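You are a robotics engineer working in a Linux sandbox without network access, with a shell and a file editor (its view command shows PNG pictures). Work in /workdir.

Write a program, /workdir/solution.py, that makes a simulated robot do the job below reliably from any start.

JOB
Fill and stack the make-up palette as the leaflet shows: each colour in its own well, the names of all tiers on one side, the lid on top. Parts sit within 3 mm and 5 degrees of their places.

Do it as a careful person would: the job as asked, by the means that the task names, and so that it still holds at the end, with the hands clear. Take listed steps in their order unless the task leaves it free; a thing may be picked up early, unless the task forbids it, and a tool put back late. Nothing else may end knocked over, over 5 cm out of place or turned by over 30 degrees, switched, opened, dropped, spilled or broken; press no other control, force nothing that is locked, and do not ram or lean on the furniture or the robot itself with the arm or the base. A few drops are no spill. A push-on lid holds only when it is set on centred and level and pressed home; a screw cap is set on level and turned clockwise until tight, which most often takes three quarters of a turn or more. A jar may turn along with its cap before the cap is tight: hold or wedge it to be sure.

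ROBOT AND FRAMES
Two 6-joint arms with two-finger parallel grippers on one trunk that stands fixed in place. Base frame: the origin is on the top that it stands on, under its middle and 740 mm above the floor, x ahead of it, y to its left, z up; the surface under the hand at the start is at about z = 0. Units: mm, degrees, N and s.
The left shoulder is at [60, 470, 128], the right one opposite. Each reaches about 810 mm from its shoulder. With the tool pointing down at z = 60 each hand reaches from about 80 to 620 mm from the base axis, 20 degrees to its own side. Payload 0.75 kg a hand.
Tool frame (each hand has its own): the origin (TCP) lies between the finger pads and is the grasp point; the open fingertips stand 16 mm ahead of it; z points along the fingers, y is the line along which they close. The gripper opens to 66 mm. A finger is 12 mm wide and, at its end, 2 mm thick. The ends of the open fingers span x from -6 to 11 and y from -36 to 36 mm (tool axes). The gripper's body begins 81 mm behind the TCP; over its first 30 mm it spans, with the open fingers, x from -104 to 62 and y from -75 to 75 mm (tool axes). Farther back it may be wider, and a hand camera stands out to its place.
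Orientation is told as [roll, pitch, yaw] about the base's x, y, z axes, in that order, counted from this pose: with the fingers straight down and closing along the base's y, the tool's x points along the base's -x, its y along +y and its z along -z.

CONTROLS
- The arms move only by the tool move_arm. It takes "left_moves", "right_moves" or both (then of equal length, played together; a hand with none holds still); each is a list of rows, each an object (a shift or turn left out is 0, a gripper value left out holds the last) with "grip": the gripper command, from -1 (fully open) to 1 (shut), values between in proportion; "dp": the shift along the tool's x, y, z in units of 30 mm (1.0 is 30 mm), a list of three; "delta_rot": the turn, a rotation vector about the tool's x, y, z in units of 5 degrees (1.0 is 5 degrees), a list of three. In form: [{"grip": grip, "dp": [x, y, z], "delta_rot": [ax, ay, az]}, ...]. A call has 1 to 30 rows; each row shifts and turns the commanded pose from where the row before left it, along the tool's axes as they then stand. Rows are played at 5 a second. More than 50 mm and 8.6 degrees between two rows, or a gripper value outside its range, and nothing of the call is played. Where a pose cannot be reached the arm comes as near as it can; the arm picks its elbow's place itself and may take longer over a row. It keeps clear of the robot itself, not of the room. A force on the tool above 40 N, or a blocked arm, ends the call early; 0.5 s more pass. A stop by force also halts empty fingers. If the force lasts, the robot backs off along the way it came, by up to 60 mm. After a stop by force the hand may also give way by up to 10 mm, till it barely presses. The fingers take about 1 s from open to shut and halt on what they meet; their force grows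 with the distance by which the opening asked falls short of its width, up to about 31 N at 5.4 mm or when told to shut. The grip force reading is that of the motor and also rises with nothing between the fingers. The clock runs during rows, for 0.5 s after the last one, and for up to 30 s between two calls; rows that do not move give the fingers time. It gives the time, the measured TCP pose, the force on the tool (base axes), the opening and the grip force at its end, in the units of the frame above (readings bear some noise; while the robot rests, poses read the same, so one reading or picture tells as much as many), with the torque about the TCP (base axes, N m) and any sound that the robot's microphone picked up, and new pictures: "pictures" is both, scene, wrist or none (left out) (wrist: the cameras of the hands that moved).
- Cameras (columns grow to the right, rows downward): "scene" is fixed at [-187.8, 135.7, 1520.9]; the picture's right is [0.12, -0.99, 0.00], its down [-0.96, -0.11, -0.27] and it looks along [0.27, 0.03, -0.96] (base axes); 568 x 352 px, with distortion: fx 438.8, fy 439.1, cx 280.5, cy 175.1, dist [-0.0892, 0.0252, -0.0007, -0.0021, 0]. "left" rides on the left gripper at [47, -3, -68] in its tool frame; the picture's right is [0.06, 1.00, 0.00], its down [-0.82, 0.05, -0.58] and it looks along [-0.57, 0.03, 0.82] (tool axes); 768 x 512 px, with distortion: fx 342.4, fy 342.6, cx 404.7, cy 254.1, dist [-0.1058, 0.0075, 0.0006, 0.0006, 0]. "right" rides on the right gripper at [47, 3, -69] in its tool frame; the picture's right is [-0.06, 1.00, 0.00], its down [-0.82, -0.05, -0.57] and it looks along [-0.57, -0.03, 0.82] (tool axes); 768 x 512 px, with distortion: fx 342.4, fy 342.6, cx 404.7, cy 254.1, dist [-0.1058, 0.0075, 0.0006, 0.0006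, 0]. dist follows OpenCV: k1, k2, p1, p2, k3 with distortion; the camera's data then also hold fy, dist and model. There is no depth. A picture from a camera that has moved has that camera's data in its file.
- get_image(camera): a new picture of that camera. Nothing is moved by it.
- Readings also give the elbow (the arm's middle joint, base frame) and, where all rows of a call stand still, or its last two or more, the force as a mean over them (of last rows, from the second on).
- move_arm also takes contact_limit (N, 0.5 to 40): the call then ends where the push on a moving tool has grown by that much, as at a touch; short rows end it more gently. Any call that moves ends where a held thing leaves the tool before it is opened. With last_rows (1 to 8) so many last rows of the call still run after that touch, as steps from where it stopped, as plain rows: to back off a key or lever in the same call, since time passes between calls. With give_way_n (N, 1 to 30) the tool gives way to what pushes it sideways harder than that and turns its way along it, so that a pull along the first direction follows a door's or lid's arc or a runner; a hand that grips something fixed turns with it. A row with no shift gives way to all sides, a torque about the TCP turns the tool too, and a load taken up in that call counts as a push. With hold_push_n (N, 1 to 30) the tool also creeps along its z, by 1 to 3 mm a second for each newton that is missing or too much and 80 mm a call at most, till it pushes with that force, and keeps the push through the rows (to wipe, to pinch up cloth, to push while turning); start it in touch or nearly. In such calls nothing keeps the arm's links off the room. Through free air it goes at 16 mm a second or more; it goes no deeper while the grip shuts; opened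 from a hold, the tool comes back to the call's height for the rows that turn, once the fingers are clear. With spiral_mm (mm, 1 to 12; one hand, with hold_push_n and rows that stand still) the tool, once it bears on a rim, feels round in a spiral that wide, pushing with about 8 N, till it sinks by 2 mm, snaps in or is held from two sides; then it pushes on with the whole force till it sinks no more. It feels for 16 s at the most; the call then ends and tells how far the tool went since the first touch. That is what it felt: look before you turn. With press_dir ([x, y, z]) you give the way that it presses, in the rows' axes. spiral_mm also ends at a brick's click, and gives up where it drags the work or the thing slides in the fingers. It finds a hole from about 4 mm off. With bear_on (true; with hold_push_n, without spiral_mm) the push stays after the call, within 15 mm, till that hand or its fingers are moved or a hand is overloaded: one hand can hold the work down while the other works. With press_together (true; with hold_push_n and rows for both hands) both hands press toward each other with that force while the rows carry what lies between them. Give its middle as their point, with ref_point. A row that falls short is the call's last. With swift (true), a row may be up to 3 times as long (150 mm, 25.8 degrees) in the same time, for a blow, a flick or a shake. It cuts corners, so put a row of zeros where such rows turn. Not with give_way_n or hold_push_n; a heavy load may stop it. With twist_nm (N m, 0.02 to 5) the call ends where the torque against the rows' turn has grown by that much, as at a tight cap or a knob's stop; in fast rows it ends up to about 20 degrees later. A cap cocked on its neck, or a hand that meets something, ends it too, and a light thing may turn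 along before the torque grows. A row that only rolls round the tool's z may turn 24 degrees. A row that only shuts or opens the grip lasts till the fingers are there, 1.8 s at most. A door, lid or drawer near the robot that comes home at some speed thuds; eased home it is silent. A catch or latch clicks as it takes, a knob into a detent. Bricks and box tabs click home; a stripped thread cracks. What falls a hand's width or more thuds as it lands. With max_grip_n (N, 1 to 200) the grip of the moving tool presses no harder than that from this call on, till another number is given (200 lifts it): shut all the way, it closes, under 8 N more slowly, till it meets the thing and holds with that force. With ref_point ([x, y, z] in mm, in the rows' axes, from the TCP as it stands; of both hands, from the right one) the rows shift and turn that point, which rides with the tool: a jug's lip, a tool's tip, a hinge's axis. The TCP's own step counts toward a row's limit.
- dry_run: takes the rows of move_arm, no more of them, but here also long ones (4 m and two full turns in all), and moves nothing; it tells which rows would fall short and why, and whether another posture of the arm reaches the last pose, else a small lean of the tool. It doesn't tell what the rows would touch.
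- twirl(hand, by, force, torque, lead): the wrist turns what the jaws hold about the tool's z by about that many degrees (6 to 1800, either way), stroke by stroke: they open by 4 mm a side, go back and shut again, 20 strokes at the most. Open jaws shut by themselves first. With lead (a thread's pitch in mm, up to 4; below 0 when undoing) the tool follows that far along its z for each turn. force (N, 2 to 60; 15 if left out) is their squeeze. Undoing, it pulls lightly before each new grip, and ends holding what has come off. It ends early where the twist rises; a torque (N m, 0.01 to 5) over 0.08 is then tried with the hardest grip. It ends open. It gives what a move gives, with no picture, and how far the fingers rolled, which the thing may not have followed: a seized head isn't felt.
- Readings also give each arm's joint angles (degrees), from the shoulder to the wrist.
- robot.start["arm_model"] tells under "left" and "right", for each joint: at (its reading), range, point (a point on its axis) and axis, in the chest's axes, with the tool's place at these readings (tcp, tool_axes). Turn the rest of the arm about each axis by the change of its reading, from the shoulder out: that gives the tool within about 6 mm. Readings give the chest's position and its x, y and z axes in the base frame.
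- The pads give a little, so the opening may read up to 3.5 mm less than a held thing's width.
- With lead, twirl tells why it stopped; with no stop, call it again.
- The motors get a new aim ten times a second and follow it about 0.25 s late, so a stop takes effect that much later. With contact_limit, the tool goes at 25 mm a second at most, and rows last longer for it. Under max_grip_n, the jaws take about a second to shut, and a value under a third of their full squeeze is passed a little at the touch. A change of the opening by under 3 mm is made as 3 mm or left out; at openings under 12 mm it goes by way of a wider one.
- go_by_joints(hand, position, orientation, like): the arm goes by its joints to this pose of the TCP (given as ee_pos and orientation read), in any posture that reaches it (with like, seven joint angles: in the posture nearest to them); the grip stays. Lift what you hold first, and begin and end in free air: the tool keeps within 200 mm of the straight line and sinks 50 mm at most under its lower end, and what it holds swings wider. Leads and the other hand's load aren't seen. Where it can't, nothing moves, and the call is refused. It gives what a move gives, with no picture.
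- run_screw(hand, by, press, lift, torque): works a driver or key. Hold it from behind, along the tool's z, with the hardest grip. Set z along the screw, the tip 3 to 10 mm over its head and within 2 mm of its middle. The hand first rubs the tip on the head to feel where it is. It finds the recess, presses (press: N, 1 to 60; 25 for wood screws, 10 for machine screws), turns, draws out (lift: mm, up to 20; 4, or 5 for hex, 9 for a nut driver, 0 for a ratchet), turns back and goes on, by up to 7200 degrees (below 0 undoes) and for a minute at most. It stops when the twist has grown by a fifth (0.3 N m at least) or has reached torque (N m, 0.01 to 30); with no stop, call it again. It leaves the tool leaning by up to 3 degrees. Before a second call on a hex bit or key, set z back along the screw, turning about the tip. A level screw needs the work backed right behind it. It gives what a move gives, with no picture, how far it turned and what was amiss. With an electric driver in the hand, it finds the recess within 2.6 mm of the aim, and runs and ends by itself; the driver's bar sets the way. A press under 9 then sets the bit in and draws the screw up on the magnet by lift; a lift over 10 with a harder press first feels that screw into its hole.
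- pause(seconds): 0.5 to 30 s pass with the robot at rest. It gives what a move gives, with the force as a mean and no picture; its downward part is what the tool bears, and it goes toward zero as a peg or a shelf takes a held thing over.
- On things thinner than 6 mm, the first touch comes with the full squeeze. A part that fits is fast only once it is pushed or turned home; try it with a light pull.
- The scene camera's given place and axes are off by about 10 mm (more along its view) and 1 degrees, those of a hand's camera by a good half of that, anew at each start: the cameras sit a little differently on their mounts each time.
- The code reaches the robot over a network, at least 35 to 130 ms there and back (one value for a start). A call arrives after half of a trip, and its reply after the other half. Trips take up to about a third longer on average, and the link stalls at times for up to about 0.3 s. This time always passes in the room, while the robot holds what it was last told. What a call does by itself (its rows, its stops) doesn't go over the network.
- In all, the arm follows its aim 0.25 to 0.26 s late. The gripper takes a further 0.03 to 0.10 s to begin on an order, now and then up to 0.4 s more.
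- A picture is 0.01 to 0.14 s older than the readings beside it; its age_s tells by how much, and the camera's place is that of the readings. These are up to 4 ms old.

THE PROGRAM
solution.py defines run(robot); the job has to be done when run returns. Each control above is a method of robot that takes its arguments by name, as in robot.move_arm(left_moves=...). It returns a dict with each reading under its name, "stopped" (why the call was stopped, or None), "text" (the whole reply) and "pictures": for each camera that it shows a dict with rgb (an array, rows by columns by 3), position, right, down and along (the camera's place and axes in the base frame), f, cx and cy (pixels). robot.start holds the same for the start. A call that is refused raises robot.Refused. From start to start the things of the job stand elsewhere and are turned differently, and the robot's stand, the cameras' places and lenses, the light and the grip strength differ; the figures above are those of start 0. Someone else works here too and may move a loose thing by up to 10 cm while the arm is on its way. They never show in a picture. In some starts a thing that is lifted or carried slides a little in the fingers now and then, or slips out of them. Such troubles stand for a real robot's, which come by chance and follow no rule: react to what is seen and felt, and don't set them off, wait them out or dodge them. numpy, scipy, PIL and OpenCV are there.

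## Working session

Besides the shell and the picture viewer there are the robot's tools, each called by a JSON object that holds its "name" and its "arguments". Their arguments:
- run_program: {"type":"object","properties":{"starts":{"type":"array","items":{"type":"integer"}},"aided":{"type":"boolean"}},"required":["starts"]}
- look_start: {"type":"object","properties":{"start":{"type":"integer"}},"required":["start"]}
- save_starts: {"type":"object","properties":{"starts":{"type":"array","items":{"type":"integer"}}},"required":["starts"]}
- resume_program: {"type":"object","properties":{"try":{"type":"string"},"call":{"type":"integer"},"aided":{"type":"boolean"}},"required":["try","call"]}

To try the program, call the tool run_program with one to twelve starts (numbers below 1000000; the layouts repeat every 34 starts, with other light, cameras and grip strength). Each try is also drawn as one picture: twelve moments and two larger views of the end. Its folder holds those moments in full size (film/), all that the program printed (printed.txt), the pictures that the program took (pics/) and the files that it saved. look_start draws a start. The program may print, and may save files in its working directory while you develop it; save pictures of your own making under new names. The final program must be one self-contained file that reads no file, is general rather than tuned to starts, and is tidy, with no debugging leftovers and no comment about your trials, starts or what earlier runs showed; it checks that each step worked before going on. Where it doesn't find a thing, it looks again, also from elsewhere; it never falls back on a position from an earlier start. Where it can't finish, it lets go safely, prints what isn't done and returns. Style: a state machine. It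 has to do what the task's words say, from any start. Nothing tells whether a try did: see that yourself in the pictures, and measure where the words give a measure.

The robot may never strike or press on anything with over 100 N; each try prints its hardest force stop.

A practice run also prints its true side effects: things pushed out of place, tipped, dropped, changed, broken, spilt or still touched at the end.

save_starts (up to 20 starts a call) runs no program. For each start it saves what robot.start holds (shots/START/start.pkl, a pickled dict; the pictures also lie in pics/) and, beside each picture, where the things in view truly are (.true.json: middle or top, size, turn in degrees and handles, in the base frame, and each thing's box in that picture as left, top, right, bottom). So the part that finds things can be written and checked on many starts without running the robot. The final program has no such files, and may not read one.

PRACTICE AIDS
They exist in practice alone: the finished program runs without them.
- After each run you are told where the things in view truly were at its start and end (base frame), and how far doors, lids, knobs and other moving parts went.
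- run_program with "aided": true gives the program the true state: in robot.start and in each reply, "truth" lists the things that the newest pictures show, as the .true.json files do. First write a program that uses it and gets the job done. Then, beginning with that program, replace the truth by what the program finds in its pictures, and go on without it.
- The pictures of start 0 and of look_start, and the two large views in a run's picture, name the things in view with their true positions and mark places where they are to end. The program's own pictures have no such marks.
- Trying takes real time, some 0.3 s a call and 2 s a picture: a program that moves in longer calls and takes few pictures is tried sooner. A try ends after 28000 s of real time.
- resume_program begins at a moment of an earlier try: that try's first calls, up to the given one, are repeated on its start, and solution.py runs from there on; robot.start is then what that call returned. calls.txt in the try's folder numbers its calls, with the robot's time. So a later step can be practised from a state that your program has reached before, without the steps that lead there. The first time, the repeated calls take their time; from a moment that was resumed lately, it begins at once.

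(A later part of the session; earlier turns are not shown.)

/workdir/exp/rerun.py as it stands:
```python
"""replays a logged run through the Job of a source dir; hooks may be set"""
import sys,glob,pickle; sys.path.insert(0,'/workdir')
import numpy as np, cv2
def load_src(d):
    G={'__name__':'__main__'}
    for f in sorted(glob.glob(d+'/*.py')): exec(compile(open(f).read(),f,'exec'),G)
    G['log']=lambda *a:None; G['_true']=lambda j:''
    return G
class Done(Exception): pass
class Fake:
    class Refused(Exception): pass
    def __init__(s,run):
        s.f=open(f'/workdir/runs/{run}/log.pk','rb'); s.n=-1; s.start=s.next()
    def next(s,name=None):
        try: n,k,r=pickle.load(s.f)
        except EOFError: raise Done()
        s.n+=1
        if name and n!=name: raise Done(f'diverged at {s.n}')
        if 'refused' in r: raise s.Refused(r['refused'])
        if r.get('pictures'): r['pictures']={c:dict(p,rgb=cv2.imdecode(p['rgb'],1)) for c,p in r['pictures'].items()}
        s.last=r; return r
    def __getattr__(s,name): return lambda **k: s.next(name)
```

```bash
cd /workdir; cat src/j_plan.py
```

```text
# ---------------------------------------------------------------------------------------- planning

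PAD = np.array([3.5, 0.0, 13.0])                # the spot between the fingertips that grips (tool frame)
PITCHES = (0, -10, 10, -20, 20, -28, 28, -35, 35)
HOVER = 50.0
RELAY_COST = 6.0
TOUCHING = 12.0

# Points of the gripper's +y half when it is shut: x, y, z, whether they open with it, and the room they want.
GRIPPER = np.array([(x, y, z, opens, room) for xs, ys, z, opens, room in [
    ((-1.3, 3.7, 8.7), (0, 2), 16, 1, 4), ((-5, 11), (5,), 6, 1, 4), ((-10, 14), (12,), -8, 1, 5),
    ((-19, 19), (22,), -32, 1, 8), ((-20, 30), (30, 50), -41, 1, 8), ((40, 62), (0, 20), -58, 0, 10),
    ((-104, -50, 0, 62), (0, 40, 75), -81, 0, 20), ((-104, 62), (0, 75), -125, 0, 20),
    ((-45, 45), (0, 45), -200, 0, 20)] for x in xs for y in ys], float)


def grasp_at(turn, pitch):
    """The tool's pose in the frame of a part that it grips."""
    return tool_pose((0, 0, GRIP_HEIGHT + abs(pitch) / 30), turn, pitch) @ shift(*-PAD)


def width_across(name, turn):
    shape = shape_of(name)
    return shape.size[0] if shape is BLUSH and turn % 180 else shape.size[1]


def strain(arm, tool):
    """The cost of a tool pose to the arm; it is infinite beyond the joints' ranges."""
    joints = arm.joints_for(tool)
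    room, stretch = in_range(joints), max(48 - joints[2], 0)
    return max(14 - room, 0) ** 2 / 20 + (stretch / 12) ** 2 if room > 0 else np.inf


def crowding(table, tools, openings, ignore=()):
    """The cost of tool poses for coming near other things; it is TOUCHING where they touch."""
    half = GRIPPER[:, :3] + np.multiply.outer(np.array(openings) / 2, GRIPPER[:, 3:4] * [0, 1, 0])
    points = np.array([carry(tool, np.vstack([own, own * [1, -1, 1]])) for tool, own in zip(tools, half)])
    room = (table.clearance(points, ignore) / np.tile(GRIPPER[:, 4], 2)).min(1)
    return TOUCHING * np.maximum(1 - room, 0) ** 2


@dataclass
class Plan:
    """How a part is moved: the arm, its grasp, and the part's turn on its seat or on a free spot."""
    cost: float
    arm: Arm
    turn: int
    pitch: int
    end_turn: int
    spot: np.ndarray = None

    @property
    def grasp(self):
        return grasp_at(self.turn, self.pitch)


class Planner:
    def __init__(self, arms, table):
        self.arms, self.table = arms, table
        self.failed = []                        # the parts and tool poses of all setbacks

    def bad_luck(self, name, tool):
        """The cost of a tool pose for being like one that has failed with this part."""
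        return sum(5 * (part == name and apart(tool, other) < 15 and length(turn_of(inv(tool) @ other)) < 25)
                   for part, other in self.failed)

    def holds(self, name, pose):
        """For each way of holding a part (arm, pitch, turn), the least cost of doing so at a pose, and the turn."""
        shape = shape_of(name)
        ways = list(itertools.product(PITCHES, range(0, 360, shape.step)))
        tools = [pose @ grasp_at(turn, pitch) for pitch, turn in ways]
        openings = [min(width_across(name, turn) + 14, FULL_OPENING) for _, turn in ways]
        ignore = [other for other in self.table.poses if other == name or self.table.top_of(other) < pose[2, 3] + DEPTH + 1]
        options = []
        for (pitch, turn), tool, cost in zip(ways, tools, crowding(self.table, tools, openings, ignore)):
            cost += (pitch / 13) ** 2 + (width_across(name, turn) > shape.size[1]) if cost < TOUCHING else np.inf
            cost += self.bad_luck(name, tool)
            for arm in self.arms:
                options.append((cost + max(strain(arm, tool), strain(arm, shift(z=HOVER) @ tool)), arm, pitch, turn, tool))
        best = {}
        for cost, arm, pitch, turn, tool in sorted(options, key=lambda option: option[0]):
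            hold = arm, pitch, turn % shape.symmetry
            if cost < best.setdefault(hold, (np.inf, turn))[0] and arm.clears(tool):
                best[hold] = cost, turn
        return best

    @staticmethod
    def join(start, end, spot=None):
        """The best plan for the holds at two places."""
        hold = min(start, key=lambda hold: start[hold][0] + end[hold][0])
        return Plan(start[hold][0] + end[hold][0], hold[0], start[hold][1], hold[1], end[hold][1] - start[hold][1], spot)

    def free_spots(self, name, count):
        """Poses on the bare table that both arms reach, the handiest first."""
        shape = shape_of(name)
        spots = [level(x, y, 0, yaw) for x in range(120, 440, 20) for y in range(-140, 141, 20)
                 for yaw in range(0, 180, 180 if shape is ROUND else 30)]
        outlines = np.array([carry(spot, shape.outline(z=1.0)[::2]) for spot in spots])
        room = self.table.clearance(outlines, [name]).min(1)
        reach = np.max([length(outlines[..., :2] - shoulder(hand)[:2]).max(1) for hand in SIDE], 0)
        chosen = []
        for k in np.argsort(reach + 4 * np.maximum(40 - room, 0)):
            if room[k] > 16 and all(apart(spots[k], other) > 50 or abs(yaw_of(spots[k]) - yaw_of(other)) > 40 for other in chosen):
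                chosen.append(spots[k])
                if len(chosen) == count:
                    break
        return chosen

    def to_seat(self, name):
        """The plan that takes a part to its seat, or first to a free spot where it can be gripped anew."""
        start = self.holds(name, upright(self.table.poses[name]))
        end = self.holds(name, self.table.seat(name))
        plans = [self.join(start, end)]
        if plans[0].cost > RELAY_COST:
            for spot in self.free_spots(name, 6):
                between_them = self.holds(name, spot)
                plans.append(self.join(start, between_them, spot))
                plans[-1].cost += self.join(between_them, end).cost + RELAY_COST
        return min(plans, key=lambda plan: plan.cost)

    def to_safety(self, name):
        """The plan that takes a part to a free spot before the growing palette hems it in; None if there is no need."""
        def cost_at_its_turn(pose):
            return min(later.holds(name, pose).values())[0]

        later, pose = Planner(self.arms, self.table.at_turn_of(name)), upright(self.table.poses[name])
        cost = cost_at_its_turn(pose)
        if cost < RELAY_COST:
            return None
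        start, plans = self.holds(name, pose), []
        for spot in self.free_spots(name, 10):
            plans.append(self.join(start, self.holds(name, spot), spot))
            plans[-1].cost += cost_at_its_turn(spot) + RELAY_COST / 2
        return min((plan for plan in plans if plan.cost < cost), key=lambda plan: plan.cost, default=None)

    def vantage(self, name, point, distance, yaws, pitches):
        """The best arm and tool pose to show a point between the open fingers, in a list that is empty if there is none."""
        ways = list(itertools.product(yaws, pitches))
        tools = [tool_pose(point, yaw, pitch) @ shift(0.5 * distance, 0, -0.87 * distance - TIP) for yaw, pitch in ways]
        costs = crowding(self.table, [shift(z=-15) @ tool for tool in tools], [FULL_OPENING] * len(tools))
        found = [(cost + strain(arm, tool) + k / 100, arm, tool) for k, (tool, cost) in enumerate(zip(tools, costs)) for arm in self.arms]
        found = sorted((entry for entry in found if entry[0] < TOUCHING), key=lambda entry: entry[0] + self.bad_luck(name, entry[2]))
        return list(itertools.islice(((arm, tool) for _, arm, tool in found if arm.clears(tool)), 1))
```

```bash
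cd /workdir; cat src/z_job.py
```

```text
# ----------------------------------------------------------------------------------------- the job

# Tool poses of the left arm: heading and distance from its shoulder, height, spin, pitch and roll.
PARKED = (10, 260, 260, 0, 0, 0)
SURVEY = [(-25, 380, 250, 80, -20, 0), (-35, 330, 120, 50, 0, 0), (-75, 250, 240, 110, 20, 0),
          (-60, 520, 110, 100, 0, 0), (-75, 520, 260, 80, 20, -10), (-55, 580, 220, 20, -20, 0),
          (-55, 480, 110, -20, 0, 0), (-65, 580, 190, -40, -20, 5), (-45, 380, 110, -120, 0, 0),
          (-65, 580, 180, -100, 20, 10), (-35, 580, 220, -150, 20, 0), (-10, 510, 290, -150, 20, -15),
          (-10, 240, 220, -120, 20, 0), (-25, 410, 240, -40, 20, 5), (-35, 240, 250, -20, 20, 10),
          (15, 240, 220, -80, -20, 0)]
PATIENCE = 10                                   # setbacks with one part before the job is given up


def lookout(hand, heading, distance, z, spin, pitch, roll):
    side = SIDE[hand]
    position = carry(level(*shoulder(hand)[:2], 0, side * heading), [distance, 0, z])
    return tool_pose(position, side * (heading + spin), pitch, side * roll)


class Job:
    """The state machine. Each state is a method that returns the next state, or None at the end."""

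    def __init__(self, robot):
        self.robot = robot
        self.arms = [Arm(robot, hand) for hand in SIDE]
        self.arm = self.arms[0]                 # the arm at work; the other one is parked
        self.views, self.table, self.planner = [], None, None
        self.name, self.plan = "base", None
        self.held = None                        # the pose of the part in the fingers, in the tool's frame
        self.gripped = None                     # the picture that shows it so
        self.missing, self.named = set(), set()
        self.setbacks = Counter()

    def run(self):
        state = self.survey
        while state and self.setbacks[self.name] < 2 * PATIENCE:
            try:
                log(f'{state.__name__.upper()} {self.name} [call {REC.n}]')
                state = state()
            except (Blocked, self.robot.Refused) as reason:
                self.setback(f"a move ended early ({reason})")
                state = self.recover
        undone = [name for name in PALETTE if not self.table or name not in self.table.seated]
        print("Not in place: " + ", ".join(undone) if undone else "The palette is filled and closed.")

    def setback(self, what):
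        self.setbacks[self.name] += 1
        if self.planner:
            self.planner.failed.append((self.name, self.arm.tool))
        print(f"{self.name}: {what}")

    # Moves and measures that several states share.

    @property
    def shape(self):
        return shape_of(self.name)

    @property
    def width(self):
        return width_across(self.name, self.plan.turn)

    @property
    def goal(self):
        """Where the part in the fingers is to go."""
        return (self.table.seat(self.name) if self.plan.spot is None else self.plan.spot) @ rot(2, self.plan.end_turn)

    def above_goal(self, height):
        return shift(z=height) @ self.goal @ inv(self.held)

    def roomy(self, tool):
        """The tool pose nearest to this one that is well off the leaflet, the pole and the arm's foot."""
        for centre, radius in berths(self.arm.hand):
            out = tool[:2, 3] - centre
            tool = shift(*out * max(radius / length(out) - 1, 0)) @ tool
        return shift(min(self.table.front - 110 - tool[0, 3], 0)) @ tool

    def route(self, end):
        """Tool poses that lead to end above all parts, by way of places where the hand has room to turn."""
        start, poses = self.arm.tool, [end]
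        turn = length(turn_of(inv(start) @ end))
        if self.table and (apart(start, end) > 25 or turn > 20):
            above = [shift(z=max(self.table.height + 40 - pose[2, 3], 0)) @ pose for pose in (start, end)]
            detour = [self.roomy(pose) for pose in above] if apart(start, end) > 100 or turn > 20 else []
            for pose in (above[1], *detour[::-1], above[0]):
                if min(np.abs(pose - other).max() for other in (start, poses[0])) > 2:
                    poses.insert(0, pose)
        return poses

    def park(self):
        self.arm.go(*self.route(lookout(self.arm.hand, *PARKED)), opening=FULL_OPENING)

    def look_from(self, arm, tool):
        if arm is not self.arm:
            self.park()
            self.arm = arm
        return arm.go(*self.route(tool), picture=True, opening=FULL_OPENING)

    def holding(self):
        return self.width - 4 < self.arm.opening < self.width + 2

    def fingertips(self):
        """How high the lowest corner of the fingertips stands over the underside of the part that they hold."""
        corners = [(x, side * self.width / 2, TIP) for x in FINGER_EDGE[1:3, 0] for side in (-1, 1)]
        return carry(inv(self.held), corners)[:, 2].min()

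    def hindrance(self, tool):
        """The cost of a tool pose with the part in the fingers."""
        room = self.table.from_fixtures(carry(tool @ self.held, self.shape.outline())).min()
        return strain(self.arm, tool) + crowding(self.table, [tool], [self.width], [self.name])[0] + max(15 - room, 0) ** 2 / 5

    def follow_held(self, view):
        """Measures the part in the fingers anew; tells whether it can still be seated as it is held."""
        share = 1.0
        if looks_shifted(self.gripped, view, self.shape, self.held):
            held, share = fit_held(view, self.shape, self.held, self.plan.turn)
            log('  held', (inv(self.held) @ held)[:3, 3], turn_of(inv(self.held) @ held), 'slid', round(length(carry(held, self.shape.outline()) - carry(self.held, self.shape.outline())).max(), 1), 'q', round(share, 2), 'opening', self.arm.opening)
            if share > 0.35:
                self.held, self.gripped = held, view
        if share > 0.35 and self.holding() and (self.shape in SLABS or self.fingertips() > 1.5):
            return True
        self.setback("it does not sit well in the fingers")
        return False

    def let_go(self):
        self.arm.grip(min(self.width + 12, FULL_OPENING))
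        self.held = None
        self.arm.rise(4, self.shape.size[2] + 2)

    # The states.

    def survey(self):
        """Both hands look at the table from many sides, which also tells how the arms truly stand."""
        for self.arm in self.arms:
            self.arm.anchor()
            self.park()
        aside = np.array([4, -10, 10, 10, 0, 0]) * self.setbacks[self.name]
        for self.arm in self.arms:
            self.views += [self.arm.go(lookout(self.arm.hand, *row + aside), picture=True) for row in SURVEY]
            self.park()
        if not calibrate(self.arms, self.views):
            self.setback("the pictures of the table do not agree")
            return self.survey if self.setbacks[self.name] < 3 else None
        self.table = Table(self.views)
        self.planner = Planner(self.arms, self.table)
        self.missing, self.views = set(PALETTE) - set(self.table.poses), []
        log('  missing', self.missing, 'front', self.table.front)
        return self.choose

    def choose(self):
        """Takes up the next part of the leaflet, once it and the palette are known."""
        todo = [name for name in PALETTE if name not in self.table.seated]
        if not todo:
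            return self.finish
        for self.name in (self.table.slabs[-1], todo[0]):
            if self.setbacks[self.name] >= PATIENCE:
                return self.finish
            if self.name in self.missing:
                return self.search
            if self.shape.wells and self.name not in self.named:
                return self.read_name
        self.arm.anchor()
        return self.make_room if self.shape in SLABS else self.prepare

    def make_room(self):
        """Before the palette grows higher, moves away the parts that it would hem in."""
        for name in list(PALETTE)[list(PALETTE).index(self.name) + 1:]:
            if name in self.missing and self.setbacks[name] < 3:
                self.name = name
                return self.search
            if self.setbacks[name] < 3 and (plan := self.planner.to_safety(name)):
                self.name, self.plan = name, plan
                log('  safety', name, self.plan.arm.hand, 'cost', round(self.plan.cost, 1), 'spot', self.plan.spot[:2, 3])
                return self.approach
        return self.prepare

    def prepare(self):
        """Picks the arm and the grasp."""
        self.plan = self.planner.to_seat(self.name)
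        log('  plan', self.plan.arm.hand, 'turn', self.plan.turn, self.plan.end_turn, 'pitch', self.plan.pitch, 'cost', round(self.plan.cost, 1), 'spot', self.plan.spot is not None and self.plan.spot[:2, 3])
        if self.plan.cost == np.inf:
            self.setback("it cannot be gripped where it is thought to be")
            self.missing.add(self.name)
            return self.choose
        return self.approach

    def lose(self, name):
        self.setback(f"the {name} is not where it was")
        self.missing.add(name)
        return self.choose

    def search(self):
        """Looks round the place where a part was last seen, then all over the table."""
        stands, views, before = [], [], self.table.poses.get(self.name)
        if before is not None:
            for yaw in (0, 180, 90, 270):
                stands += self.planner.vantage(self.name, before[:3, 3], 150, yaw + np.array([0, -30, 30]), (0, -15))
        aside = np.array([4, -10, 10, 10, 0, 0]) * (1 + self.setbacks[self.name] % 3)
        stands += [(arm, lookout(arm.hand, *row + aside)) for arm in self.arms for row in SURVEY]
        for arm, tool in stands:
            views = views[-3:] + [self.look_from(arm, tool)]
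            self.table.note_pans(views[-1:], but=self.name)
            if self.table.find(views[-1:] if self.shape in PANS else views, self.name):
                self.missing.remove(self.name)
                if before is None or abs(wrap(yaw_of(before) - yaw_of(self.table.poses[self.name]))) > 30:
                    self.named.discard(self.name)
                return self.choose
        self.setbacks[self.name] += PATIENCE // 2
        self.setback("it is nowhere to be seen")
        return self.choose

    def read_name(self):
        """Looks at a tier's long sides till it is plain which of them bears the name."""
        sides = []
        for turn in (0, 180):
            side = self.table.poses[self.name] @ rot(2, turn) @ shift(0, -self.shape.size[1] / 2, SHOULDER / 2)
            yaws = yaw_of(side) + 90 + np.array([0, -25, 25, -45, 45])
            sides += [(turn, *stand) for stand in self.planner.vantage(self.name, side[:3, 3], 85, yaws, (-15, -5, -25))]
        strengths = {}
        for turn, arm, tool in sorted(sides, key=lambda side: side[1] is not self.arm):
            view = self.look_from(arm, tool)
            if not self.table.sight([view], self.name):
                return self.lose(self.name)
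            strengths[turn] = lettering(view, self.table.poses[self.name] @ rot(2, turn))
            log('  lettering', strengths)
            if strengths[turn] > LEGIBLE:
                break
        if not strengths:
            self.setback("its sides cannot be seen")
            return self.finish
        turn = max((0, 180), key=lambda turn: strengths.get(turn, LEGIBLE / 2))
        self.table.put(self.name, self.table.poses[self.name] @ rot(2, turn))
        self.named.add(self.name)
        return self.choose

    def approach(self):
        """Hovers over the part and makes sure that it and its neighbours lie as planned."""
        name, table, before = self.name, self.table, self.table.poses[self.name]
        target = upright(before) @ self.plan.grasp
        crowded = crowding(table, [target], [self.width + 14], [name])[0]
        hover = shift(z=HOVER) @ target
        views = [self.look_from(self.plan.arm, hover @ shift(y=45))] if before[2, 3] >= RAISED else []
        views.append(self.look_from(self.plan.arm, hover))
        table.note_pans(views, but=name)
        if not table.sight(views, name):
            return self.lose(name)
        if crowding(table, [target], [self.width + 14], [name])[0] > crowded + 3:
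            self.setback("its neighbours have moved")
            return self.choose
        return self.grasp

    def grasp(self):
        """Takes a last look from just above the part, goes down and grips it."""
        arm, name, table = self.arm, self.name, self.table
        above = shift(z=24) @ upright(table.poses[name]) @ self.plan.grasp
        if not table.sight([arm.go(above, picture=True, opening=min(self.width + 16, FULL_OPENING))], name):
            return self.lose(name)
        pose = table.poses[name]
        target = upright(pose) @ self.plan.grasp
        arm.go(target)
        for _ in range(2):
            if abs(arm.tool[2, 3] - target[2, 3]) > 1.8:
                arm.go(shift(z=0.25 * (arm.tool[2, 3] - target[2, 3])) @ target)
        log('  at grasp', arm.tool[:3, 3] - target[:3, 3])
        if arm.tool[2, 3] < target[2, 3] + 5:
            view = arm.grip(0, self.shape.force, picture=True)
            centred = view.tool @ shift(y=-carry(inv(view.tool), pose[:3, 3])[1]) @ inv(view.tool) @ pose
            pose, share = table.fit([view], name, centred, 4.0, 0.7, 1.0 + tilt_of(pose))
            self.held, self.gripped = inv(view.tool) @ pose, view
            log('  gripped', arm.opening, (self.plan.grasp @ self.held)[:3, 3], turn_of(self.plan.grasp @ self.held), 'q', round(share, 2), 'tips', round(self.fingertips(), 1))
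            if self.holding() and share > 0.35:
                table.poses[name] = pose
                return self.inspect
        self.setback("the fingers did not get it")
        self.let_go()
        return self.choose

    def inspect(self):
        """Makes sure that the fingers have the right part, and have it at the right height."""
        name, table, pose = self.name, self.table, self.table.poses[self.name]
        other = table.pan_in_hand(self.arm.view, name, pose) if self.shape in PANS else name
        if other != name:
            self.let_go()
            table.poses[other] = pose
            self.missing.discard(other)
            return self.lose(name)
        if pose[2, 3] < RAISED and not 2.5 < self.fingertips() < min(self.shape.size[2] - 3, 10) and self.setbacks[name] % 3 < 2:
            self.setback("the fingers are not at the right height")
            self.let_go()
            return self.grasp
        return self.lift

    def lift(self):
        """Lifts the part and takes it over its goal."""
        self.arm.rise(4, 30)
        if self.plan.spot is not None:
            self.arm.go(*self.route(self.above_goal(30)))
            return self.lower
        return self.align

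    def align(self):
        """Measures the palette and the part in the fingers in the same picture."""
        arm, hover, below = self.arm, self.above_goal(32), self.table.slabs[-1]
        across, beside = hover[:3, 1], (self.width + 66) / 2
        stands = []
        for ahead, aside in itertools.product((-50, 0, 40, 80), (0, -beside, beside, -beside - 20, beside + 20)):
            tool = shift(*ahead * np.cross([0, 0, 1], across) + aside * across) @ hover
            blindness = self.table.blindness(arm.view.moved_to(tool), below, [(self.shape, tool @ self.held)])
            stands.append((blindness + self.hindrance(tool) + self.planner.bad_luck(self.name, tool) + apart(tool, hover) / 30, tool))
        log('  stands', np.array([c for c, _ in stands]).round(1))
        tools = (tool for cost, tool in sorted(stands, key=lambda stand: stand[0]) if cost < np.inf and arm.clears(tool))
        for tool in itertools.islice(tools, 3):
            view = arm.go(*self.route(tool), picture=True)
            if not self.follow_held(view):
                return self.put_back
            if self.table.sight([view], below, [(self.shape, view.tool @ self.held)]):
                return self.lower
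            self.planner.failed.append((self.name, tool))
        self.lose(below)
        return self.put_back

    def lower(self):
        """Lines the part up just above its goal, then sets it straight down."""
        arm, outline, seating = self.arm, self.shape.outline(), self.plan.spot is None
        arm.go(self.above_goal(32))
        view = arm.go(self.above_goal(13), picture=seating)
        if seating and not self.follow_held(view):
            return self.put_back
        for height in (11, 10, 9, 8):
            miss = length((carry(arm.tool @ self.held, outline) - carry(self.goal, outline))[:, :2]).max()
            log('  at', height, 'miss', round(miss, 2), arm.tool[:3, 3] - self.above_goal(0)[:3, 3])
            if miss < (3.0 if not seating else 1.5 if self.shape in SLABS else 1.0):
                break
            arm.go(self.above_goal(height))
        depth = DEPTH if seating and self.shape not in SLABS else 0.0
        rest, home = max(depth - self.fingertips(), 0.0), self.above_goal(0)[2, 3]
        with suppress(Blocked):
            for push in (0.5, 3.0, 6.0):
                arm.go(self.above_goal(rest - push), contact_limit=25)
                log('  down', arm.tool[:3, 3] - self.above_goal(0)[:3, 3], 'tips', round(self.fingertips(), 1), 'F', arm.reply[arm.hand + '_contact_force'])
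                if arm.tool[2, 3] < home + rest + 1.2:
                    break
        stuck = arm.tool[2, 3] > home + 3.6
        if depth:
            held, share = fit_held(arm.look(), self.shape, self.held, self.plan.turn)
            outline = self.shape.outline()
            swing = np.ptp((carry(arm.tool @ held, outline) - carry(arm.tool @ self.held, outline))[:, 2])
            log('  swing', round(swing, 1), (inv(self.held) @ held)[:3, 3], turn_of(inv(self.held) @ held), 'q', round(share, 2), looks_shifted(self.gripped, arm.view, self.shape, self.held), _true(self))
            if swing > 2.0 and share > 0.35:
                self.held, self.gripped, stuck = held, arm.view, True
        if stuck and self.setbacks[self.name] % 3 < 2:
            self.setback("it does not go down")
            return self.lift
        return self.release

    def put_back(self):
        """Returns the part to where it was taken from or, if that was not the bare table, to a free spot."""
        self.arm.grip(0, self.shape.force)
        if not self.holding():
            return self.recover
        spot = upright(self.table.poses[self.name])
        if spot[2, 3] >= RAISED:
            spots = [free @ rot(2, turn) for free in self.planner.free_spots(self.name, 6) for turn in range(0, 360, self.shape.step)]
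            spot = min(spots, key=lambda free: self.hindrance(free @ inv(self.held)), default=spot)
        self.plan.spot, self.plan.end_turn = spot, 0
        return self.lift

    def release(self):
        self.table.poses[self.name] = self.goal
        self.let_go()
        return self.check if self.plan.spot is None else self.choose

    def check(self):
        """Looks whether the part sits down in its place."""
        name, table = self.name, self.table
        view = self.arm.rise(32, picture=True, opening=FULL_OPENING)
        if self.shape not in SLABS:
            table.sight([view], table.slabs[-1], [(self.shape, self.goal)])
        pose, share = table.fit([view], name, self.goal, 4.0, *((3.0, 2.0) if self.shape in SLABS else (0.8, 6.0 if self.shape in PANS else 2.0)))
        top = self.shape.outline(z=self.shape.size[2])
        miss = carry(pose, top) - carry(self.goal, top)
        aside, high = length(miss[:, :2].mean(0)), miss[:, 2].max()
        log('  check', miss.mean(0), 'tilt', round(tilt_of(pose), 1), 'high', round(high, 1), 'q', round(share, 2), _true(self))
        if share > 0.5 and high < 2.8 and aside < (4.0 if self.shape in SLABS else 2.4):
            table.seated.append(name)
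            table.put(table.slabs[-1], upright(pose) if self.shape in SLABS else table.poses[table.slabs[-1]])
        else:
            self.setback("it does not sit in its place")
            table.poses[name] = shift(z=2.0) @ (pose if share > 0.5 else self.goal)
        return self.choose

    def recover(self):
        """Goes on after a move that ended early, or after the part has left the fingers."""
        if not self.table:
            return self.survey if self.setbacks[self.name] < 3 else None
        if self.held is not None:
            self.arm.grip(0, self.shape.force)
            log('  opening', self.arm.opening)
            if self.holding():
                return self.put_back
            self.table.poses[self.name] = upright(self.arm.tool @ self.held, 0.0)
            self.held = None
            self.lose(self.name)
        self.arm.rise(4, 40)
        return self.choose

    def finish(self):
        self.park()


def run(robot):
    Job(robot).run()
```

```bash
cd /workdir; cat src/i_table.py src/c_parts.py
```

```text
# --------------------------------------------------------------------------------------- the table

def upright(pose, z=None):
    """A part's pose with its tilt taken out, and at the height z if that is given."""
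    x, y, middle = carry(pose, [0, 0, GRIP_HEIGHT])
    return level(x, y, middle - GRIP_HEIGHT if z is None else z, yaw_of(pose))


class Table:
    """Where the parts were last seen, which of them are in the palette, and what else stands in the way."""

    LEAN = 0.5                                  # the leaflet leans back by this much of its height

    def __init__(self, views):
        self.poses, self.seated = {}, ["base"]
        chart = Map(views, 0.0)
        covered = np.uint8((chart.votes(View.is_wood) < 0.3) & (chart.points[..., 0] > 440))
        fixed = cv2.morphologyEx(covered, cv2.MORPH_OPEN, np.ones((31, 31)))
        self.corner = chart.low
        self.open_space = cv2.distanceTransform(1 - fixed, cv2.DIST_L2, 5) * Map.CELL
        ahead = chart.points[(fixed > 0) & (np.abs(chart.points[..., 1]) < 400), 0]
        self.front = ahead.min(initial=chart.points[..., 0].max())
        self.note_pans(views)
        for name in PALETTE:
            if name not in self.poses:
                self.find(views, name)

    @property
    def slabs(self):
        """The slabs that the palette has so far, from the bottom up."""
        return [name for name in self.seated if shape_of(name) in SLABS]

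    @property
    def height(self):
        return max(map(self.top_of, self.poses), default=BASE.size[2])

    def top_of(self, name):
        return self.poses[name][2, 3] + shape_of(name).size[2]

    def ground(self, point, names):
        """The height of the highest of these parts at a point's place, or of the table."""
        return max((self.top_of(name) for name in names if self.from_part(point * [1, 1, 0], name) < 0), default=0.0)

    def seat(self, name):
        tier, place = place_of(name)
        return self.poses[tier] @ place

    def at_turn_of(self, name):
        """The table as it will be when all parts before this one are in the palette."""
        table = copy(self)
        table.poses = dict(self.poses)
        for part in list(PALETTE)[1:list(PALETTE).index(name)]:
            table.poses[part] = table.seat(part)
        return table

    def from_fixtures(self, points):
        """How far points are from the leaflet and the other things at the back, and from the robot's pole and feet."""
        cells = (points[..., :2] - self.LEAN * points[..., 2:] * [1, 0] - self.corner) / Map.CELL
        last = np.array(self.open_space.shape[::-1]) - 1
        posts = [((0, 0), 54, 40)] + [(shoulder(hand)[:2], 105, 78) for hand in SIDE]
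        gaps = [length(points[..., :2] - centre) - np.maximum(foot - 0.3 * points[..., 2], shaft) for centre, foot, shaft in posts]
        return np.min([sample(self.open_space, np.clip(cells, 0, last)), *gaps], 0)

    def may_hold(self, pose):
        """Whether a part could lie here: off the fixtures and within an arm's reach."""
        reach = min(length(pose[:2, 3] - shoulder(hand)[:2]) for hand in SIDE)
        return self.from_fixtures(pose[:3, 3]) > 0 and reach < 730 and pose[0, 3] < self.front + 120

    def from_part(self, points, name):
        shape, local = shape_of(name), carry(inv(self.poses[name]), points)
        radius = shape.size[1] / 2 if shape is ROUND else 0.0
        out = np.abs(local[..., :2]) - np.array(shape.size[:2]) / 2 + radius
        aside = length(np.maximum(out, 0)) + np.minimum(out.max(-1), 0) - radius
        return np.maximum(aside, local[..., 2] - shape.size[2])

    def clearance(self, points, ignore=()):
        parts = [self.from_part(points, name) for name in self.poses if name not in ignore]
        return np.min([self.from_fixtures(points), *parts], 0)

    def note(self, name, pose):
        """Notes a part's pose, turned as nearly as before as its looks allow."""
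        if name in self.poses:
            turn = yaw_of(self.poses[name]) - yaw_of(pose)
            pose = pose @ rot(2, turn if shape_of(name) is ROUND else 180 * np.round(turn / 180))
        self.put(name, pose)

    def put(self, name, pose):
        """Notes a part's pose; with the palette's highest slab goes all that is in the palette."""
        self.poses[name] = pose
        if name in self.seated:
            for count, slab in enumerate(self.slabs[::-1]):
                self.poses[slab] = shift(z=-count * SHOULDER) @ pose
            for part in self.seated:
                if shape_of(part) not in SLABS:
                    self.poses[part] = self.seat(part)

    def _contents(self, name):
        """The shapes and places of the parts in a tier."""
        return [(shape_of(part), place_of(part)[1]) for part in self.seated[1:] if place_of(part)[0] == name]

    def blindness(self, view, name, screens):
        """The cost of a picture for showing few near edges that tell a tier's place, along its length and across it."""
        pose = self.poses[name]
        points, outward = edges_in_sight(view, shape_of(name), pose, self._contents(name), screens)
        nearness = (120 / length(carry(pose, points) - view.camera[:3, 3])) ** 2
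        return (40 / (1 + nearness @ (np.abs(outward[:, :2]) > 0.7))).sum() + 20 * (len(points) < 40)

    def fit(self, views, name, pose, reach, rise=0.7, tilt=0.01, screens=()):
        """Fits a part's edges to pictures, near a pose whose height and tilt are in doubt by so much.

        Gives the pose and how well it is borne out: over a half where the part is there."""
        shape, spread = shape_of(name), np.array([reach, reach, rise, tilt, tilt, reach])
        if shape in PANS:
            return fit_face(views, shape, pose, reach, spread)
        return fit_edges(views, shape, pose, reach, spread, self._contents(name), screens)

    def has_colour(self, views, name, pose):
        """Whether the pictures show a part's own colour at this pose, as far as they show the place."""
        shape, colour = PALETTE[name]
        points = shape.outline(-4.0 if shape is APPLICATOR else -7.0, shape.size[2])
        points = carry(pose, points[np.abs(points[:, 0]) < shape.face[0] / 2])
        verdicts = []
        for view in views:
            rgb = view.colours(points)
            if len(rgb) > 5 and shape in PANS:
                verdicts.append(name in Pan(view, shape, pose, gaps_of(view, np.median(rgb, 0))).names())
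            elif len(rgb) > 5:
                verdicts.append(np.median(view.gap(rgb, colour)) < 1.8)
        return any(verdicts) or not verdicts

    def pan_in_hand(self, view, name, pose):
        """Which pan this is, judged in the hand's own shadow, where there is no glare."""
        shape, shaded = shape_of(name), copy(view)
        shaded.wood = view.wood - 0.4
        gaps = gaps_of(shaded, np.median(view.colours(carry(pose, shape.outline(-7.0, shape.size[2]))), 0))
        loose = [other for other in PALETTE if shape_of(other) is shape and other not in self.seated]
        return min(loose, key=lambda other: gaps[other] - 0.15 * (other == name))

    def sight(self, views, name, screens=()):
        """Measures a part anew; tells whether the pictures show it near where it was."""
        pose = self.poses[name]
        if name in self.seated:
            pose, share = self.fit(views, name, upright(pose, SHOULDER * self.slabs.index(name)), 5.0, screens=screens)
        elif pose[2, 3] < RAISED:
            pose, share = self.fit(views, name, upright(pose, 0.0), 5.0, screens=screens)
        else:
            pose, share = self.fit(views, name, pose, 5.0, 4.0, 10.0, screens)
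        there = share > 0.5 and (name in self.seated or self.has_colour(views, name, pose))
        log('  sight', name, pose[:3, 3], round(yaw_of(pose), 1), 'moved', (inv(self.poses[name]) @ pose)[:3, 3], 'tilt', round(tilt_of(pose), 1), 'q', round(share, 2), there)
        if there:
            self.note(name, pose)
        return there

    def note_pans(self, views, but=None):
        """Notes the loose pans that the pictures show beyond doubt, each where most of them show it."""
        seen = {}
        for view in views:
            for pan in pans_in(view):
                if len(pan.names()) == 1 and pan.among_wood() and self.may_hold(pan.at(0)):
                    seen.setdefault(pan.names()[0], []).insert(0, pan.at(0))
        for name, poses in seen.items():
            pose = min(poses, key=lambda pose: sum(min(apart(pose, other), 8) for other in poses))
            if name not in self.seated and name != but and apart(pose, self.poses.get(name, pose)) < 130:
                self.note(name, pose)

    def find(self, views, name):
        """Looks for a part anywhere in the pictures; tells whether it is there."""
        for pose in self._pans(views, name) if shape_of(name) in PANS else self._long_parts(views, name):
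            if self.may_hold(pose):
                self.note(name, pose)
                log('  found', name, pose[:3, 3], round(yaw_of(pose), 1))
                return True
        return False

    def _pans(self, views, name):
        covered = self.seated[:self.seated.index(self.slabs[-1])]
        others = [other for other in self.poses if other != name and other not in covered]
        for view in views[::-1]:
            for pan in pans_in(view, self.height):
                if name in pan.names():
                    rests = [pan.at(z) for z in {0.0, *map(self.top_of, others)}]
                    rests = [pose for pose in rests if self.ground(pose[:3, 3], others) == pose[2, 3]]
                    pose = min(rests, key=lambda pose: apart(pose, pan.pose), default=pan.pose)
                    rivals = [other for other in others if pan.gaps[other] < pan.gaps[name] + 0.35]
                    sight_line = np.linspace(pose[:3, 3], pan.pose[:3, 3], 5) * [1, 1, 0]
                    if all(self.from_part(sight_line, other).min() > -2 for other in rivals):
                        yield pose

    def _long_parts(self, views, name):
        shape, stack = shape_of(name), SHOULDER * (len(self.slabs) - 1)
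        twins = [pose for other, pose in self.poses.items() if other != name and PALETTE[other] == PALETTE[name]]
        for z in [stack] if name in self.seated else [0.0, stack + SHOULDER + 3, 6.0]:
            for score, x, y, yaw in Map(views, z + (6 if shape is APPLICATOR else 19)).places(name, 3):
                pose = level(x, y, z, yaw)
                if score > 0.3 and all(apart(pose, twin) > 10 for twin in twins):
                    marks = carry(pose, np.outer(np.linspace(-0.4, 0.4, 5), [shape.size[0], 0, 0]))
                    near = sorted(views, key=lambda view: length(view.camera[:3, 3] - pose[:3, 3]) / (len(view.colours(marks)) + 0.1))
                    loose = z > 0 and name not in self.seated
                    pose, share = self.fit(near[:2], name, pose, 5.0, *((6.0, 5.0) if loose else ()))
                    if share > 0.5 and self.has_colour(near[:2], name, pose):
                        yield pose

# ------------------------------------------------------------------------------------------- parts

@lru_cache(maxsize=None)
def ring(a, b, radius, z, centre=0.0, step=4.0):
    """Points round a rounded rectangle of half sizes a and b, with their outward normals."""
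    points, normals = [], []
    for k in range(4):
        along, out = (b, a) if k % 2 == 0 else (a, b)
        quarter = rot(2, 90 * k)
        for t in np.linspace(-1, 1, 2 * int(np.ceil((along - radius) / step)) + 1)[1::2]:
            points.append(carry(quarter, [out, t * (along - radius), z]))
            normals.append(quarter[:3, 0])
        for t in np.linspace(0, 90, 2 * int(1.6 * radius / step) + 1)[1::2]:
            normals.append((quarter @ rot(2, t))[:3, 0])
            points.append(carry(quarter, [out - radius, along - radius, z]) + radius * normals[-1])
    return np.array(points) + [centre, 0, 0], np.array(normals)


@dataclass(frozen=True)
class Shape:
    size: tuple                 # length, width, height
    face: tuple                 # length and width of the coloured top face
    step: int                   # the turn from one way of gripping it to the next
    symmetry: int               # the turn after which it is right in its place again
    force: float                # how hard it is gripped, in N
    wells: tuple = ()           # middles of its wells along x
    well: tuple = ()            # half length, half width and corner radius of a well's mouth

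    def outline(self, margin=0.0, z=0.0):
        a, b = np.array(self.size[:2]) / 2 + margin
        return ring(a, b, b if self is ROUND else max(margin, 1.0), z)[0]

    def border(self, step):
        """Points round a pan's coloured face, with their outward normals."""
        a, b = np.array(self.face) / 2
        return ring(a, b, b if self is ROUND else 1.0, self.size[2], step=step)


ROUND = Shape((27.0, 27.0, 11.0), (24.8, 24.8), 15, 15, 12.0)
BLUSH = Shape((48.0, 30.0, 11.0), (46.0, 28.0), 90, 180, 12.0)
APPLICATOR = Shape((80.0, 11.7, 10.0), (45.6, 11.2), 180, 180, 12.0)
BASE = Shape((200.0, 54.0, 21.0), (194.0, 48.0), 180, 180, 20.0, (-60.0, 0.0, 60.0), (24.5, 15.5, 1.5))
EYES = Shape((200.0, 54.0, 21.0), (194.0, 48.0), 180, 360, 20.0, (-73.0, -36.5, 0.0, 36.5, 73.0), (14.0, 14.0, 14.0))
TOOLS = Shape((200.0, 54.0, 21.0), (194.0, 48.0), 180, 360, 20.0, (-47.0, 47.0), (40.6, 6.6, 1.5))
LID = Shape((200.0, 54.0, 17.0), (200.0, 54.0), 180, 180, 20.0)
PANS, SLABS = (ROUND, BLUSH), (BASE, EYES, TOOLS, LID)
SHOULDER = 16.0                                 # height of a tier's ledge and of its wells' floors
DEPTH = 5.0                                     # depth of a well
CHAMFER = 0.8
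GRIP_HEIGHT = 8.3                               # how far above its underside a part is gripped
RAISED = 3.0                                    # a part higher than this lies on another

# The parts in the leaflet's order; a tier's wells are filled from the left, facing its name.
# Colours are logarithms relative to the table: brightness, red over green, green over blue.
# The glossy parts range from one colour in the shade to another in glare.
PALETTE = {
    "base": (BASE, ((-1.5, -0.16, -0.37), (-0.4, -0.17, -0.35))),
    "pink blush": (BLUSH, (0.14, 0.25, -0.44)),
    "beige blush": (BLUSH, (0.13, 0.01, -0.10)),
    "orange blush": (BLUSH, (-0.17, 0.46, 0.00)),
    "pink tier": (EYES, ((-0.2, 0.13, -0.26), (0.3, -0.02, -0.27))),
    "cream pan": (ROUND, (0.35, -0.15, -0.18)),
    "yellow pan": (ROUND, (-0.13, 0.01, 0.81)),
    "orange pan": (ROUND, (-0.28, 0.42, 0.44)),
    "red pan": (ROUND, (-0.61, 0.98, -0.42)),
    "brown pan": (ROUND, (-0.68, 0.17, -0.09)),
    "teal tier": (EYES, ((-0.25, -0.49, -0.29), (0.2, -0.41, -0.29))),
    "silver pan": (ROUND, ((0.05, -0.17, -0.33), (0.7, -0.17, -0.33))),
    "green pan": (ROUND, (-0.35, -0.78, 0.26)),
    "blue pan": (ROUND, (-0.26, -0.66, -0.89)),
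    "purple pan": (ROUND, (-0.21, 0.35, -1.04)),
    "black pan": (ROUND, (-0.93, -0.16, -0.34)),
    "white tier": (TOOLS, ((0.2, -0.14, -0.24), (0.5, -0.2, -0.29))),
    "first applicator": (APPLICATOR, ((-1.15, -0.14, -0.33), (-0.25, -0.11, -0.28))),
    "second applicator": (APPLICATOR, ((-1.15, -0.14, -0.33), (-0.25, -0.11, -0.28))),
    "lid": (LID, ((-0.4, 0.28, -0.85), (0.13, 0.0, -0.53))),
}
SPONGE = (0.07, 0.26, -0.41)                    # the colour of an applicator's tips


def shape_of(name):
    return PALETTE[name][0]


def place_of(name):
    """The tier that a part goes on, and the part's pose on it."""
    before = list(PALETTE)[:list(PALETTE).index(name)]
    tier = [other for other in before if shape_of(other) in SLABS][-1]
    along = 0.0 if shape_of(name) in SLABS else shape_of(tier).wells[len(before) - before.index(tier) - 1]
    return tier, shift(along, 0, SHOULDER)
```

```bash
cd /workdir; cat src/h_arm.py; cat exp/plansim.py exp/hook.py; ls v/table_*
```

```text
# -------------------------------------------------------------------------------------------- arms

JOINT_RANGE = np.array([(-165, 165), (-95, 68), (17, 168), (-120, 120), (14, 123), (-168, 168)], float)


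class Blocked(Exception):
    """A move ended early."""


def in_range(joints):
    """The least distance of any joint from the end of its range."""
    return min((joints - JOINT_RANGE[:, 0]).min(), (JOINT_RANGE[:, 1] - joints).min())


def lead(joints, pull):
    """By how much the commands have to lead the soft joints; pull is 1 to move one forward, -1 backward."""
    reach = carry(rot(1, joints[1]) @ shift(*UPPER_ARM) @ rot(1, joints[2]), [0, 0, FOREARM])[0]
    sag = np.array([0.0, 0.22 - 0.00335 * reach, -0.3, 0.0, -0.04, 0.0])
    return sag + pull * np.array([0.18, 0.22 + 0.00205 * reach, 0.48, 0.2, 0.29, 0.22])


def berths(hand):
    """The arm's foot and the pole, each with the distance at which a tier can be turned beside it."""
    return (shoulder(hand)[:2], 225.0), (np.zeros(2), 175.0)


def between(hand, start, end):
    """Tool poses from start to end. The wrist goes straight, but round the arm's foot and the pole."""
    def heading(points):
        return np.degrees(np.arctan2(*(points - shoulder(hand)[:2]).T[::-1]))

    def describe(pose):
        yaw, pitch, roll = Rotation.from_matrix((pose @ POINTING_DOWN)[:3, :3]).as_euler("ZYX", degrees=True)
        wrist = carry(pose, [0, 0, -HAND])[:2]
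        return np.r_[wrist, pose[2, 3], wrap(yaw - heading(wrist)), pitch, roll]

    dense = np.linspace(describe(start), describe(end), 201)
    yaws, pitches = np.radians([dense[:, 3] + heading(dense[:, :2]), dense[:, 4]])
    to_tool = -HAND * np.transpose(np.sin(pitches) * [np.cos(yaws), np.sin(yaws)])
    for offset in (0, to_tool):
        for centre, radius in berths(hand):
            out = dense[:, :2] + offset - centre
            least = np.linspace(*np.minimum(length(out[[0, -1]]), radius), len(out))
            dense[:, :2] += out * np.maximum(least / length(out) - 1, 0)[:, None]
    dense[:, 3] += np.unwrap(heading(dense[:, :2]), period=360)
    change = np.diff(dense, axis=0)
    effort = np.r_[0, np.cumsum(np.maximum(length(change[:, :3]) / 40, length(change[:, 3:]) / 7.5) + 1e-9)]
    marks = np.linspace(0, effort[-1], int(np.ceil(effort[-1])) + 1)[1:]
    poses = [tool_pose(row[:3], *row[3:]) for row in np.transpose([np.interp(marks, effort, c) for c in dense.T])]
    return [shift(*HAND * pose[:2, 2]) @ pose for pose in poses]


def row_for(change):
    return {"dp": (change[:3, 3] / 30).tolist(), "delta_rot": (turn_of(change) / 5).tolist()}


class Arm(Build):
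    """One arm. Its methods take true tool poses; aim is the pose last commanded, as the robot reads it."""

    EASE = (0.55, 0.25, 0.1, 0.03, 0.0)         # what is left of a move's last step after each of its rows

    def __init__(self, robot, hand):
        super().__init__(hand, robot.start)
        self.robot, self.reply = robot, robot.start
        self.aim, self.view = read_tool(self.reply, hand), None
        self.cleared = {}
        self.trim = np.zeros((2, 6))            # the sag and the friction that the joints have lately had beyond the usual

    @property
    def joints(self):
        return inverse(self.hand, read_tool(self.reply, self.hand))

    @property
    def tool(self):
        return self.true_pose(self.joints)

    @property
    def opening(self):
        return self.reply[self.hand + "_width"]

    def _command(self, joints, pull=0.0):
        return joints + lead(joints, pull) + self.trim[0] + pull * self.trim[1]

    def anchor(self):
        """Makes the commanded pose known again by commanding the arm to stay where it is."""
        aim = forward(self.hand, self._command(self.joints))
        angles = Rotation.from_matrix((aim @ POINTING_DOWN)[:3, :3]).as_euler("xyz", degrees=True)
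        with suppress(self.robot.Refused):
            self.reply = self.robot.go_by_joints(hand=self.hand, position=aim[:3, 3].tolist(), orientation=angles.tolist(),
                                                 like=self.reply[self.hand + "_joint angles"])
            self.aim = aim

    def _play(self, rows, picture=False, **options):
        for first in range(0, len(rows), 30):
            last = first + 30 >= len(rows)
            self.reply = self.robot.move_arm(**{self.hand + "_moves": rows[first:first + 30]}, **options,
                                             pictures="wrist" if picture and last else "none")
            if self.reply["stopped"]:
                self.aim = read_tool(self.reply, self.hand)
                raise Blocked(self.reply["stopped"])
            if "out of reach" in self.reply["text"]:
                self.aim = forward(self.hand, self._command(self.joints))
                self.anchor()
                raise Blocked("the arm fell short")
        if picture:
            self.view = View(self, self.reply)
        return self.view

    def _rows_to(self, command):
        """Rows that take the commanded pose to these joints."""
        start = inverse(self.hand, self.aim)
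        change = inv(self.aim) @ forward(self.hand, command)
        count = int(max(length(change[:3, 3]) / 48, length(turn_of(change)) / 8.3)) + 1
        rows = []
        for joints in np.linspace(start, command, count + 1)[1:]:
            change, self.aim = inv(self.aim) @ forward(self.hand, joints), forward(self.hand, joints)
            rows.append(row_for(change))
        return rows

    def clears(self, tool):
        """Whether the robot lets the hand take this pose, which it may not near the arm's own foot."""
        out = tool[:2, 3] - shoulder(self.hand)[:2]
        if length(out) > 245:
            return True
        joints = self.joints_for(shift(*-4 * out / length(out)) @ tool)
        key = tuple(joints.round())
        if key not in self.cleared:
            poses = [forward(self.hand, step) for step in np.linspace(inverse(self.hand, self.aim), joints, 7)]
            rows = [row_for(inv(before) @ after) for before, after in zip(poses, poses[1:])]
            short = re.search(r"fall short: row ([\d, ]+)", self.robot.dry_run(**{self.hand + "_moves": rows})["text"])
            self.cleared[key] = not short or str(len(rows)) not in short[1]
        return self.cleared[key]

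    def go(self, *poses, picture=False, opening=None, **options):
        """Moves through the poses, leading each joint by its friction, and eases to rest. Gives the latest View."""
        path = [self.joints] + [self.joints_for(pose) for start, end in zip((self.tool, *poses), poses)
                                for pose in between(self.hand, start, end)]
        path[-1:] = [path[-1] + rest * (path[-2] - path[-1]) for rest in self.EASE]
        rows, pull = [], np.zeros(6)
        for before, joints in zip(path, path[1:]):
            pull = np.clip(pull + 8 * (joints - before), -1, 1)
            rows += self._rows_to(self._command(joints, pull))
        if opening is not None:
            rows[0]["grip"] = 1 - 2 * opening / FULL_OPENING
        view = self._play(rows + [{}] * 2, picture, **options)
        if not options:
            miss = np.clip(path[-1] - self.joints, -0.6, 0.6) * (np.abs(pull) == 1)
            self.trim += 0.16 * np.array([miss, miss * pull])
        return view

    def grip(self, opening, force=200, picture=False):
        """Takes the strain off the joints, so that the hand stays put, and moves the fingers."""
        rows = self._rows_to(self._command(self.joints)) + [{"grip": 1 - 2 * opening / FULL_OPENING}, {}]
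        return self._play(rows, picture, max_grip_n=force)

    def look(self):
        return self._play([{}], True)

    def rise(self, *heights, **options):
        """Goes straight up, through these heights above where it is."""
        return self.go(*(shift(z=height) @ self.tool for height in heights), **options)
from base import *
class R: start=load(0)
arms=[Arm(R,h) for h in SIDE]
def sim(f,flip):
    tb=Table.__new__(Table); tb.__dict__.update(pickle.load(open(f,'rb'))); pl=Planner(arms,tb); out=[]
    tb.poses['base']=tb.poses['base']@rot(2,180*flip)
    tb.seated=['base']; t0=time.time()
    for n in list(PALETTE)[1:]:
        if shape_of(n) in SLABS:
            for o in list(PALETTE)[list(PALETTE).index(n)+1:]:
                p=pl.to_safety(o)
                if p: out.append(f'<{o} safety before {n} {p.cost:.0f} {p.spot[:2,3]}>'); tb.poses[o]=p.spot@rot(2,p.end_turn)
        for k in range(3):
            p=pl.to_seat(n)
            if p.spot is None: break
            tb.poses[n]=p.spot@rot(2,p.end_turn); out.append(f'[{n} relay {p.pitch} {p.cost:.0f}]')
        if p.cost>5: out.append(f'{n} {p.arm.hand[0]}{p.pitch} {p.cost:.0f};')
        tb.poses[n]=tb.seat(n); tb.seated.append(n)
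    b=tb.poses['base']; print(f.split('table')[-1][:-4],b[:2,3].round(),round(yaw_of(b)),'t',round(time.time()-t0),*out)
for f in sys.argv[1:]: sim(f,0)
exec(open('/workdir/exp/rerun.py').read())
import io,contextlib
src=sys.argv[1]
for run in sys.argv[2:]:
    G=load_src(src); R=Fake(run); G['REC']=R
    Job=G['Job']; rec=[]; tabs=[]
    fh=Job.follow_held; ins=Job.inspect; ch=Job.choose
    def follow_held(s,view): rec.append(('held',R.n,s.name,s.held.copy(),s.plan.turn)); return fh(s,view)
    def inspect(s): rec.append(('grip',R.n,s.name,s.held.copy(),s.plan.turn)); return ins(s)
    def choose(s):
        if not tabs: tabs.append(1); pickle.dump(dict(s.table.__dict__),open(f'/workdir/v/table_{run}.pkl','wb')); pickle.dump({a.hand:a.errors for a in s.arms},open(f'/workdir/v/err_{run}.pkl','wb'))
        return ch(s)
    Job.follow_held=follow_held; Job.inspect=inspect; Job.choose=choose
    with contextlib.redirect_stdout(io.StringIO()):
        try: Job(R).run()
        except Done as e: print(e,file=sys.stderr)
    pickle.dump(rec,open(f'/workdir/v/held_{run}.pkl','wb')); print(run,R.n,len(rec))
v/table_022_start13.pkl
v/table_022_start14.pkl
v/table_022_start3.pkl
v/table_022_start8.pkl
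v/table_023_start15.pkl
v/table_023_start16.pkl
v/table_023_start17.pkl
v/table_023_start18.pkl
v/table_023_start19.pkl
v/table_023_start20.pkl
v/table_024_start17.pkl
v/table_024_start21.pkl
v/table_024_start22.pkl
v/table_024_start23.pkl
v/table_024_start24.pkl
v/table_024_start25.pkl
```

```bash
cd /workdir; timeout 550 python3 exp/hook.py v/src_028 028_start1 2>&1 | tail -3; grep -n "applicator" runs/028_start1/out.txt | head -30; ls runs/028_start1 runs/028_start1/film | head -40
```

```text
diverged at 244
028_start1 244 31
7:  found first applicator [ 541.5  -129.99   -0.76] 130.0
8:  found second applicator [ 295.79 -122.1     0.04] 68.3
448:PREPARE first applicator [call 389]
450:first applicator: it cannot be gripped where it is thought to be
451:CHOOSE first applicator [call 389]
452:SEARCH first applicator [call 389]
453:  found first applicator [ 540.91 -129.59   -0.21] 130.0
454:CHOOSE first applicator [call 391]
455:PREPARE first applicator [call 392]
457:first applicator: it cannot be gripped where it is thought to be
458:CHOOSE first applicator [call 392]
459:SEARCH first applicator [call 392]
460:  found first applicator [ 540.94 -130.29   -0.28] 129.6
461:CHOOSE first applicator [call 393]
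462:PREPARE first applicator [call 394]
464:first applicator: it cannot be gripped where it is thought to be
465:CHOOSE first applicator [call 394]
466:SEARCH first applicator [call 394]
467:  found first applicator [ 541.42 -130.3    -0.26] 130.2
468:CHOOSE first applicator [call 395]
469:PREPARE first applicator [call 396]
471:first applicator: it cannot be gripped where it is thought to be
472:CHOOSE first applicator [call 396]
473:SEARCH first applicator [call 396]
474:  found first applicator [ 540.37 -129.58   -0.08] 129.6
475:CHOOSE first applicator [call 397]
476:PREPARE first applicator [call 398]
478:first applicator: it cannot be gripped where it is thought to be
479:CHOOSE first applicator [call 398]
480:SEARCH first applicator [call 398]
runs/028_start1:
calls.txt
film
film.png
log.pk
out.txt
pics
printed.txt
solution.py

runs/028_start1/film:
00_0s.png
01_40s.png
02_68s.png
03_108s.png
04_168s.png
05_241s.png
06_298s.png
07_417s.png
08_513s.png
09_715s.png
10_842s.png
11_943s.png
```

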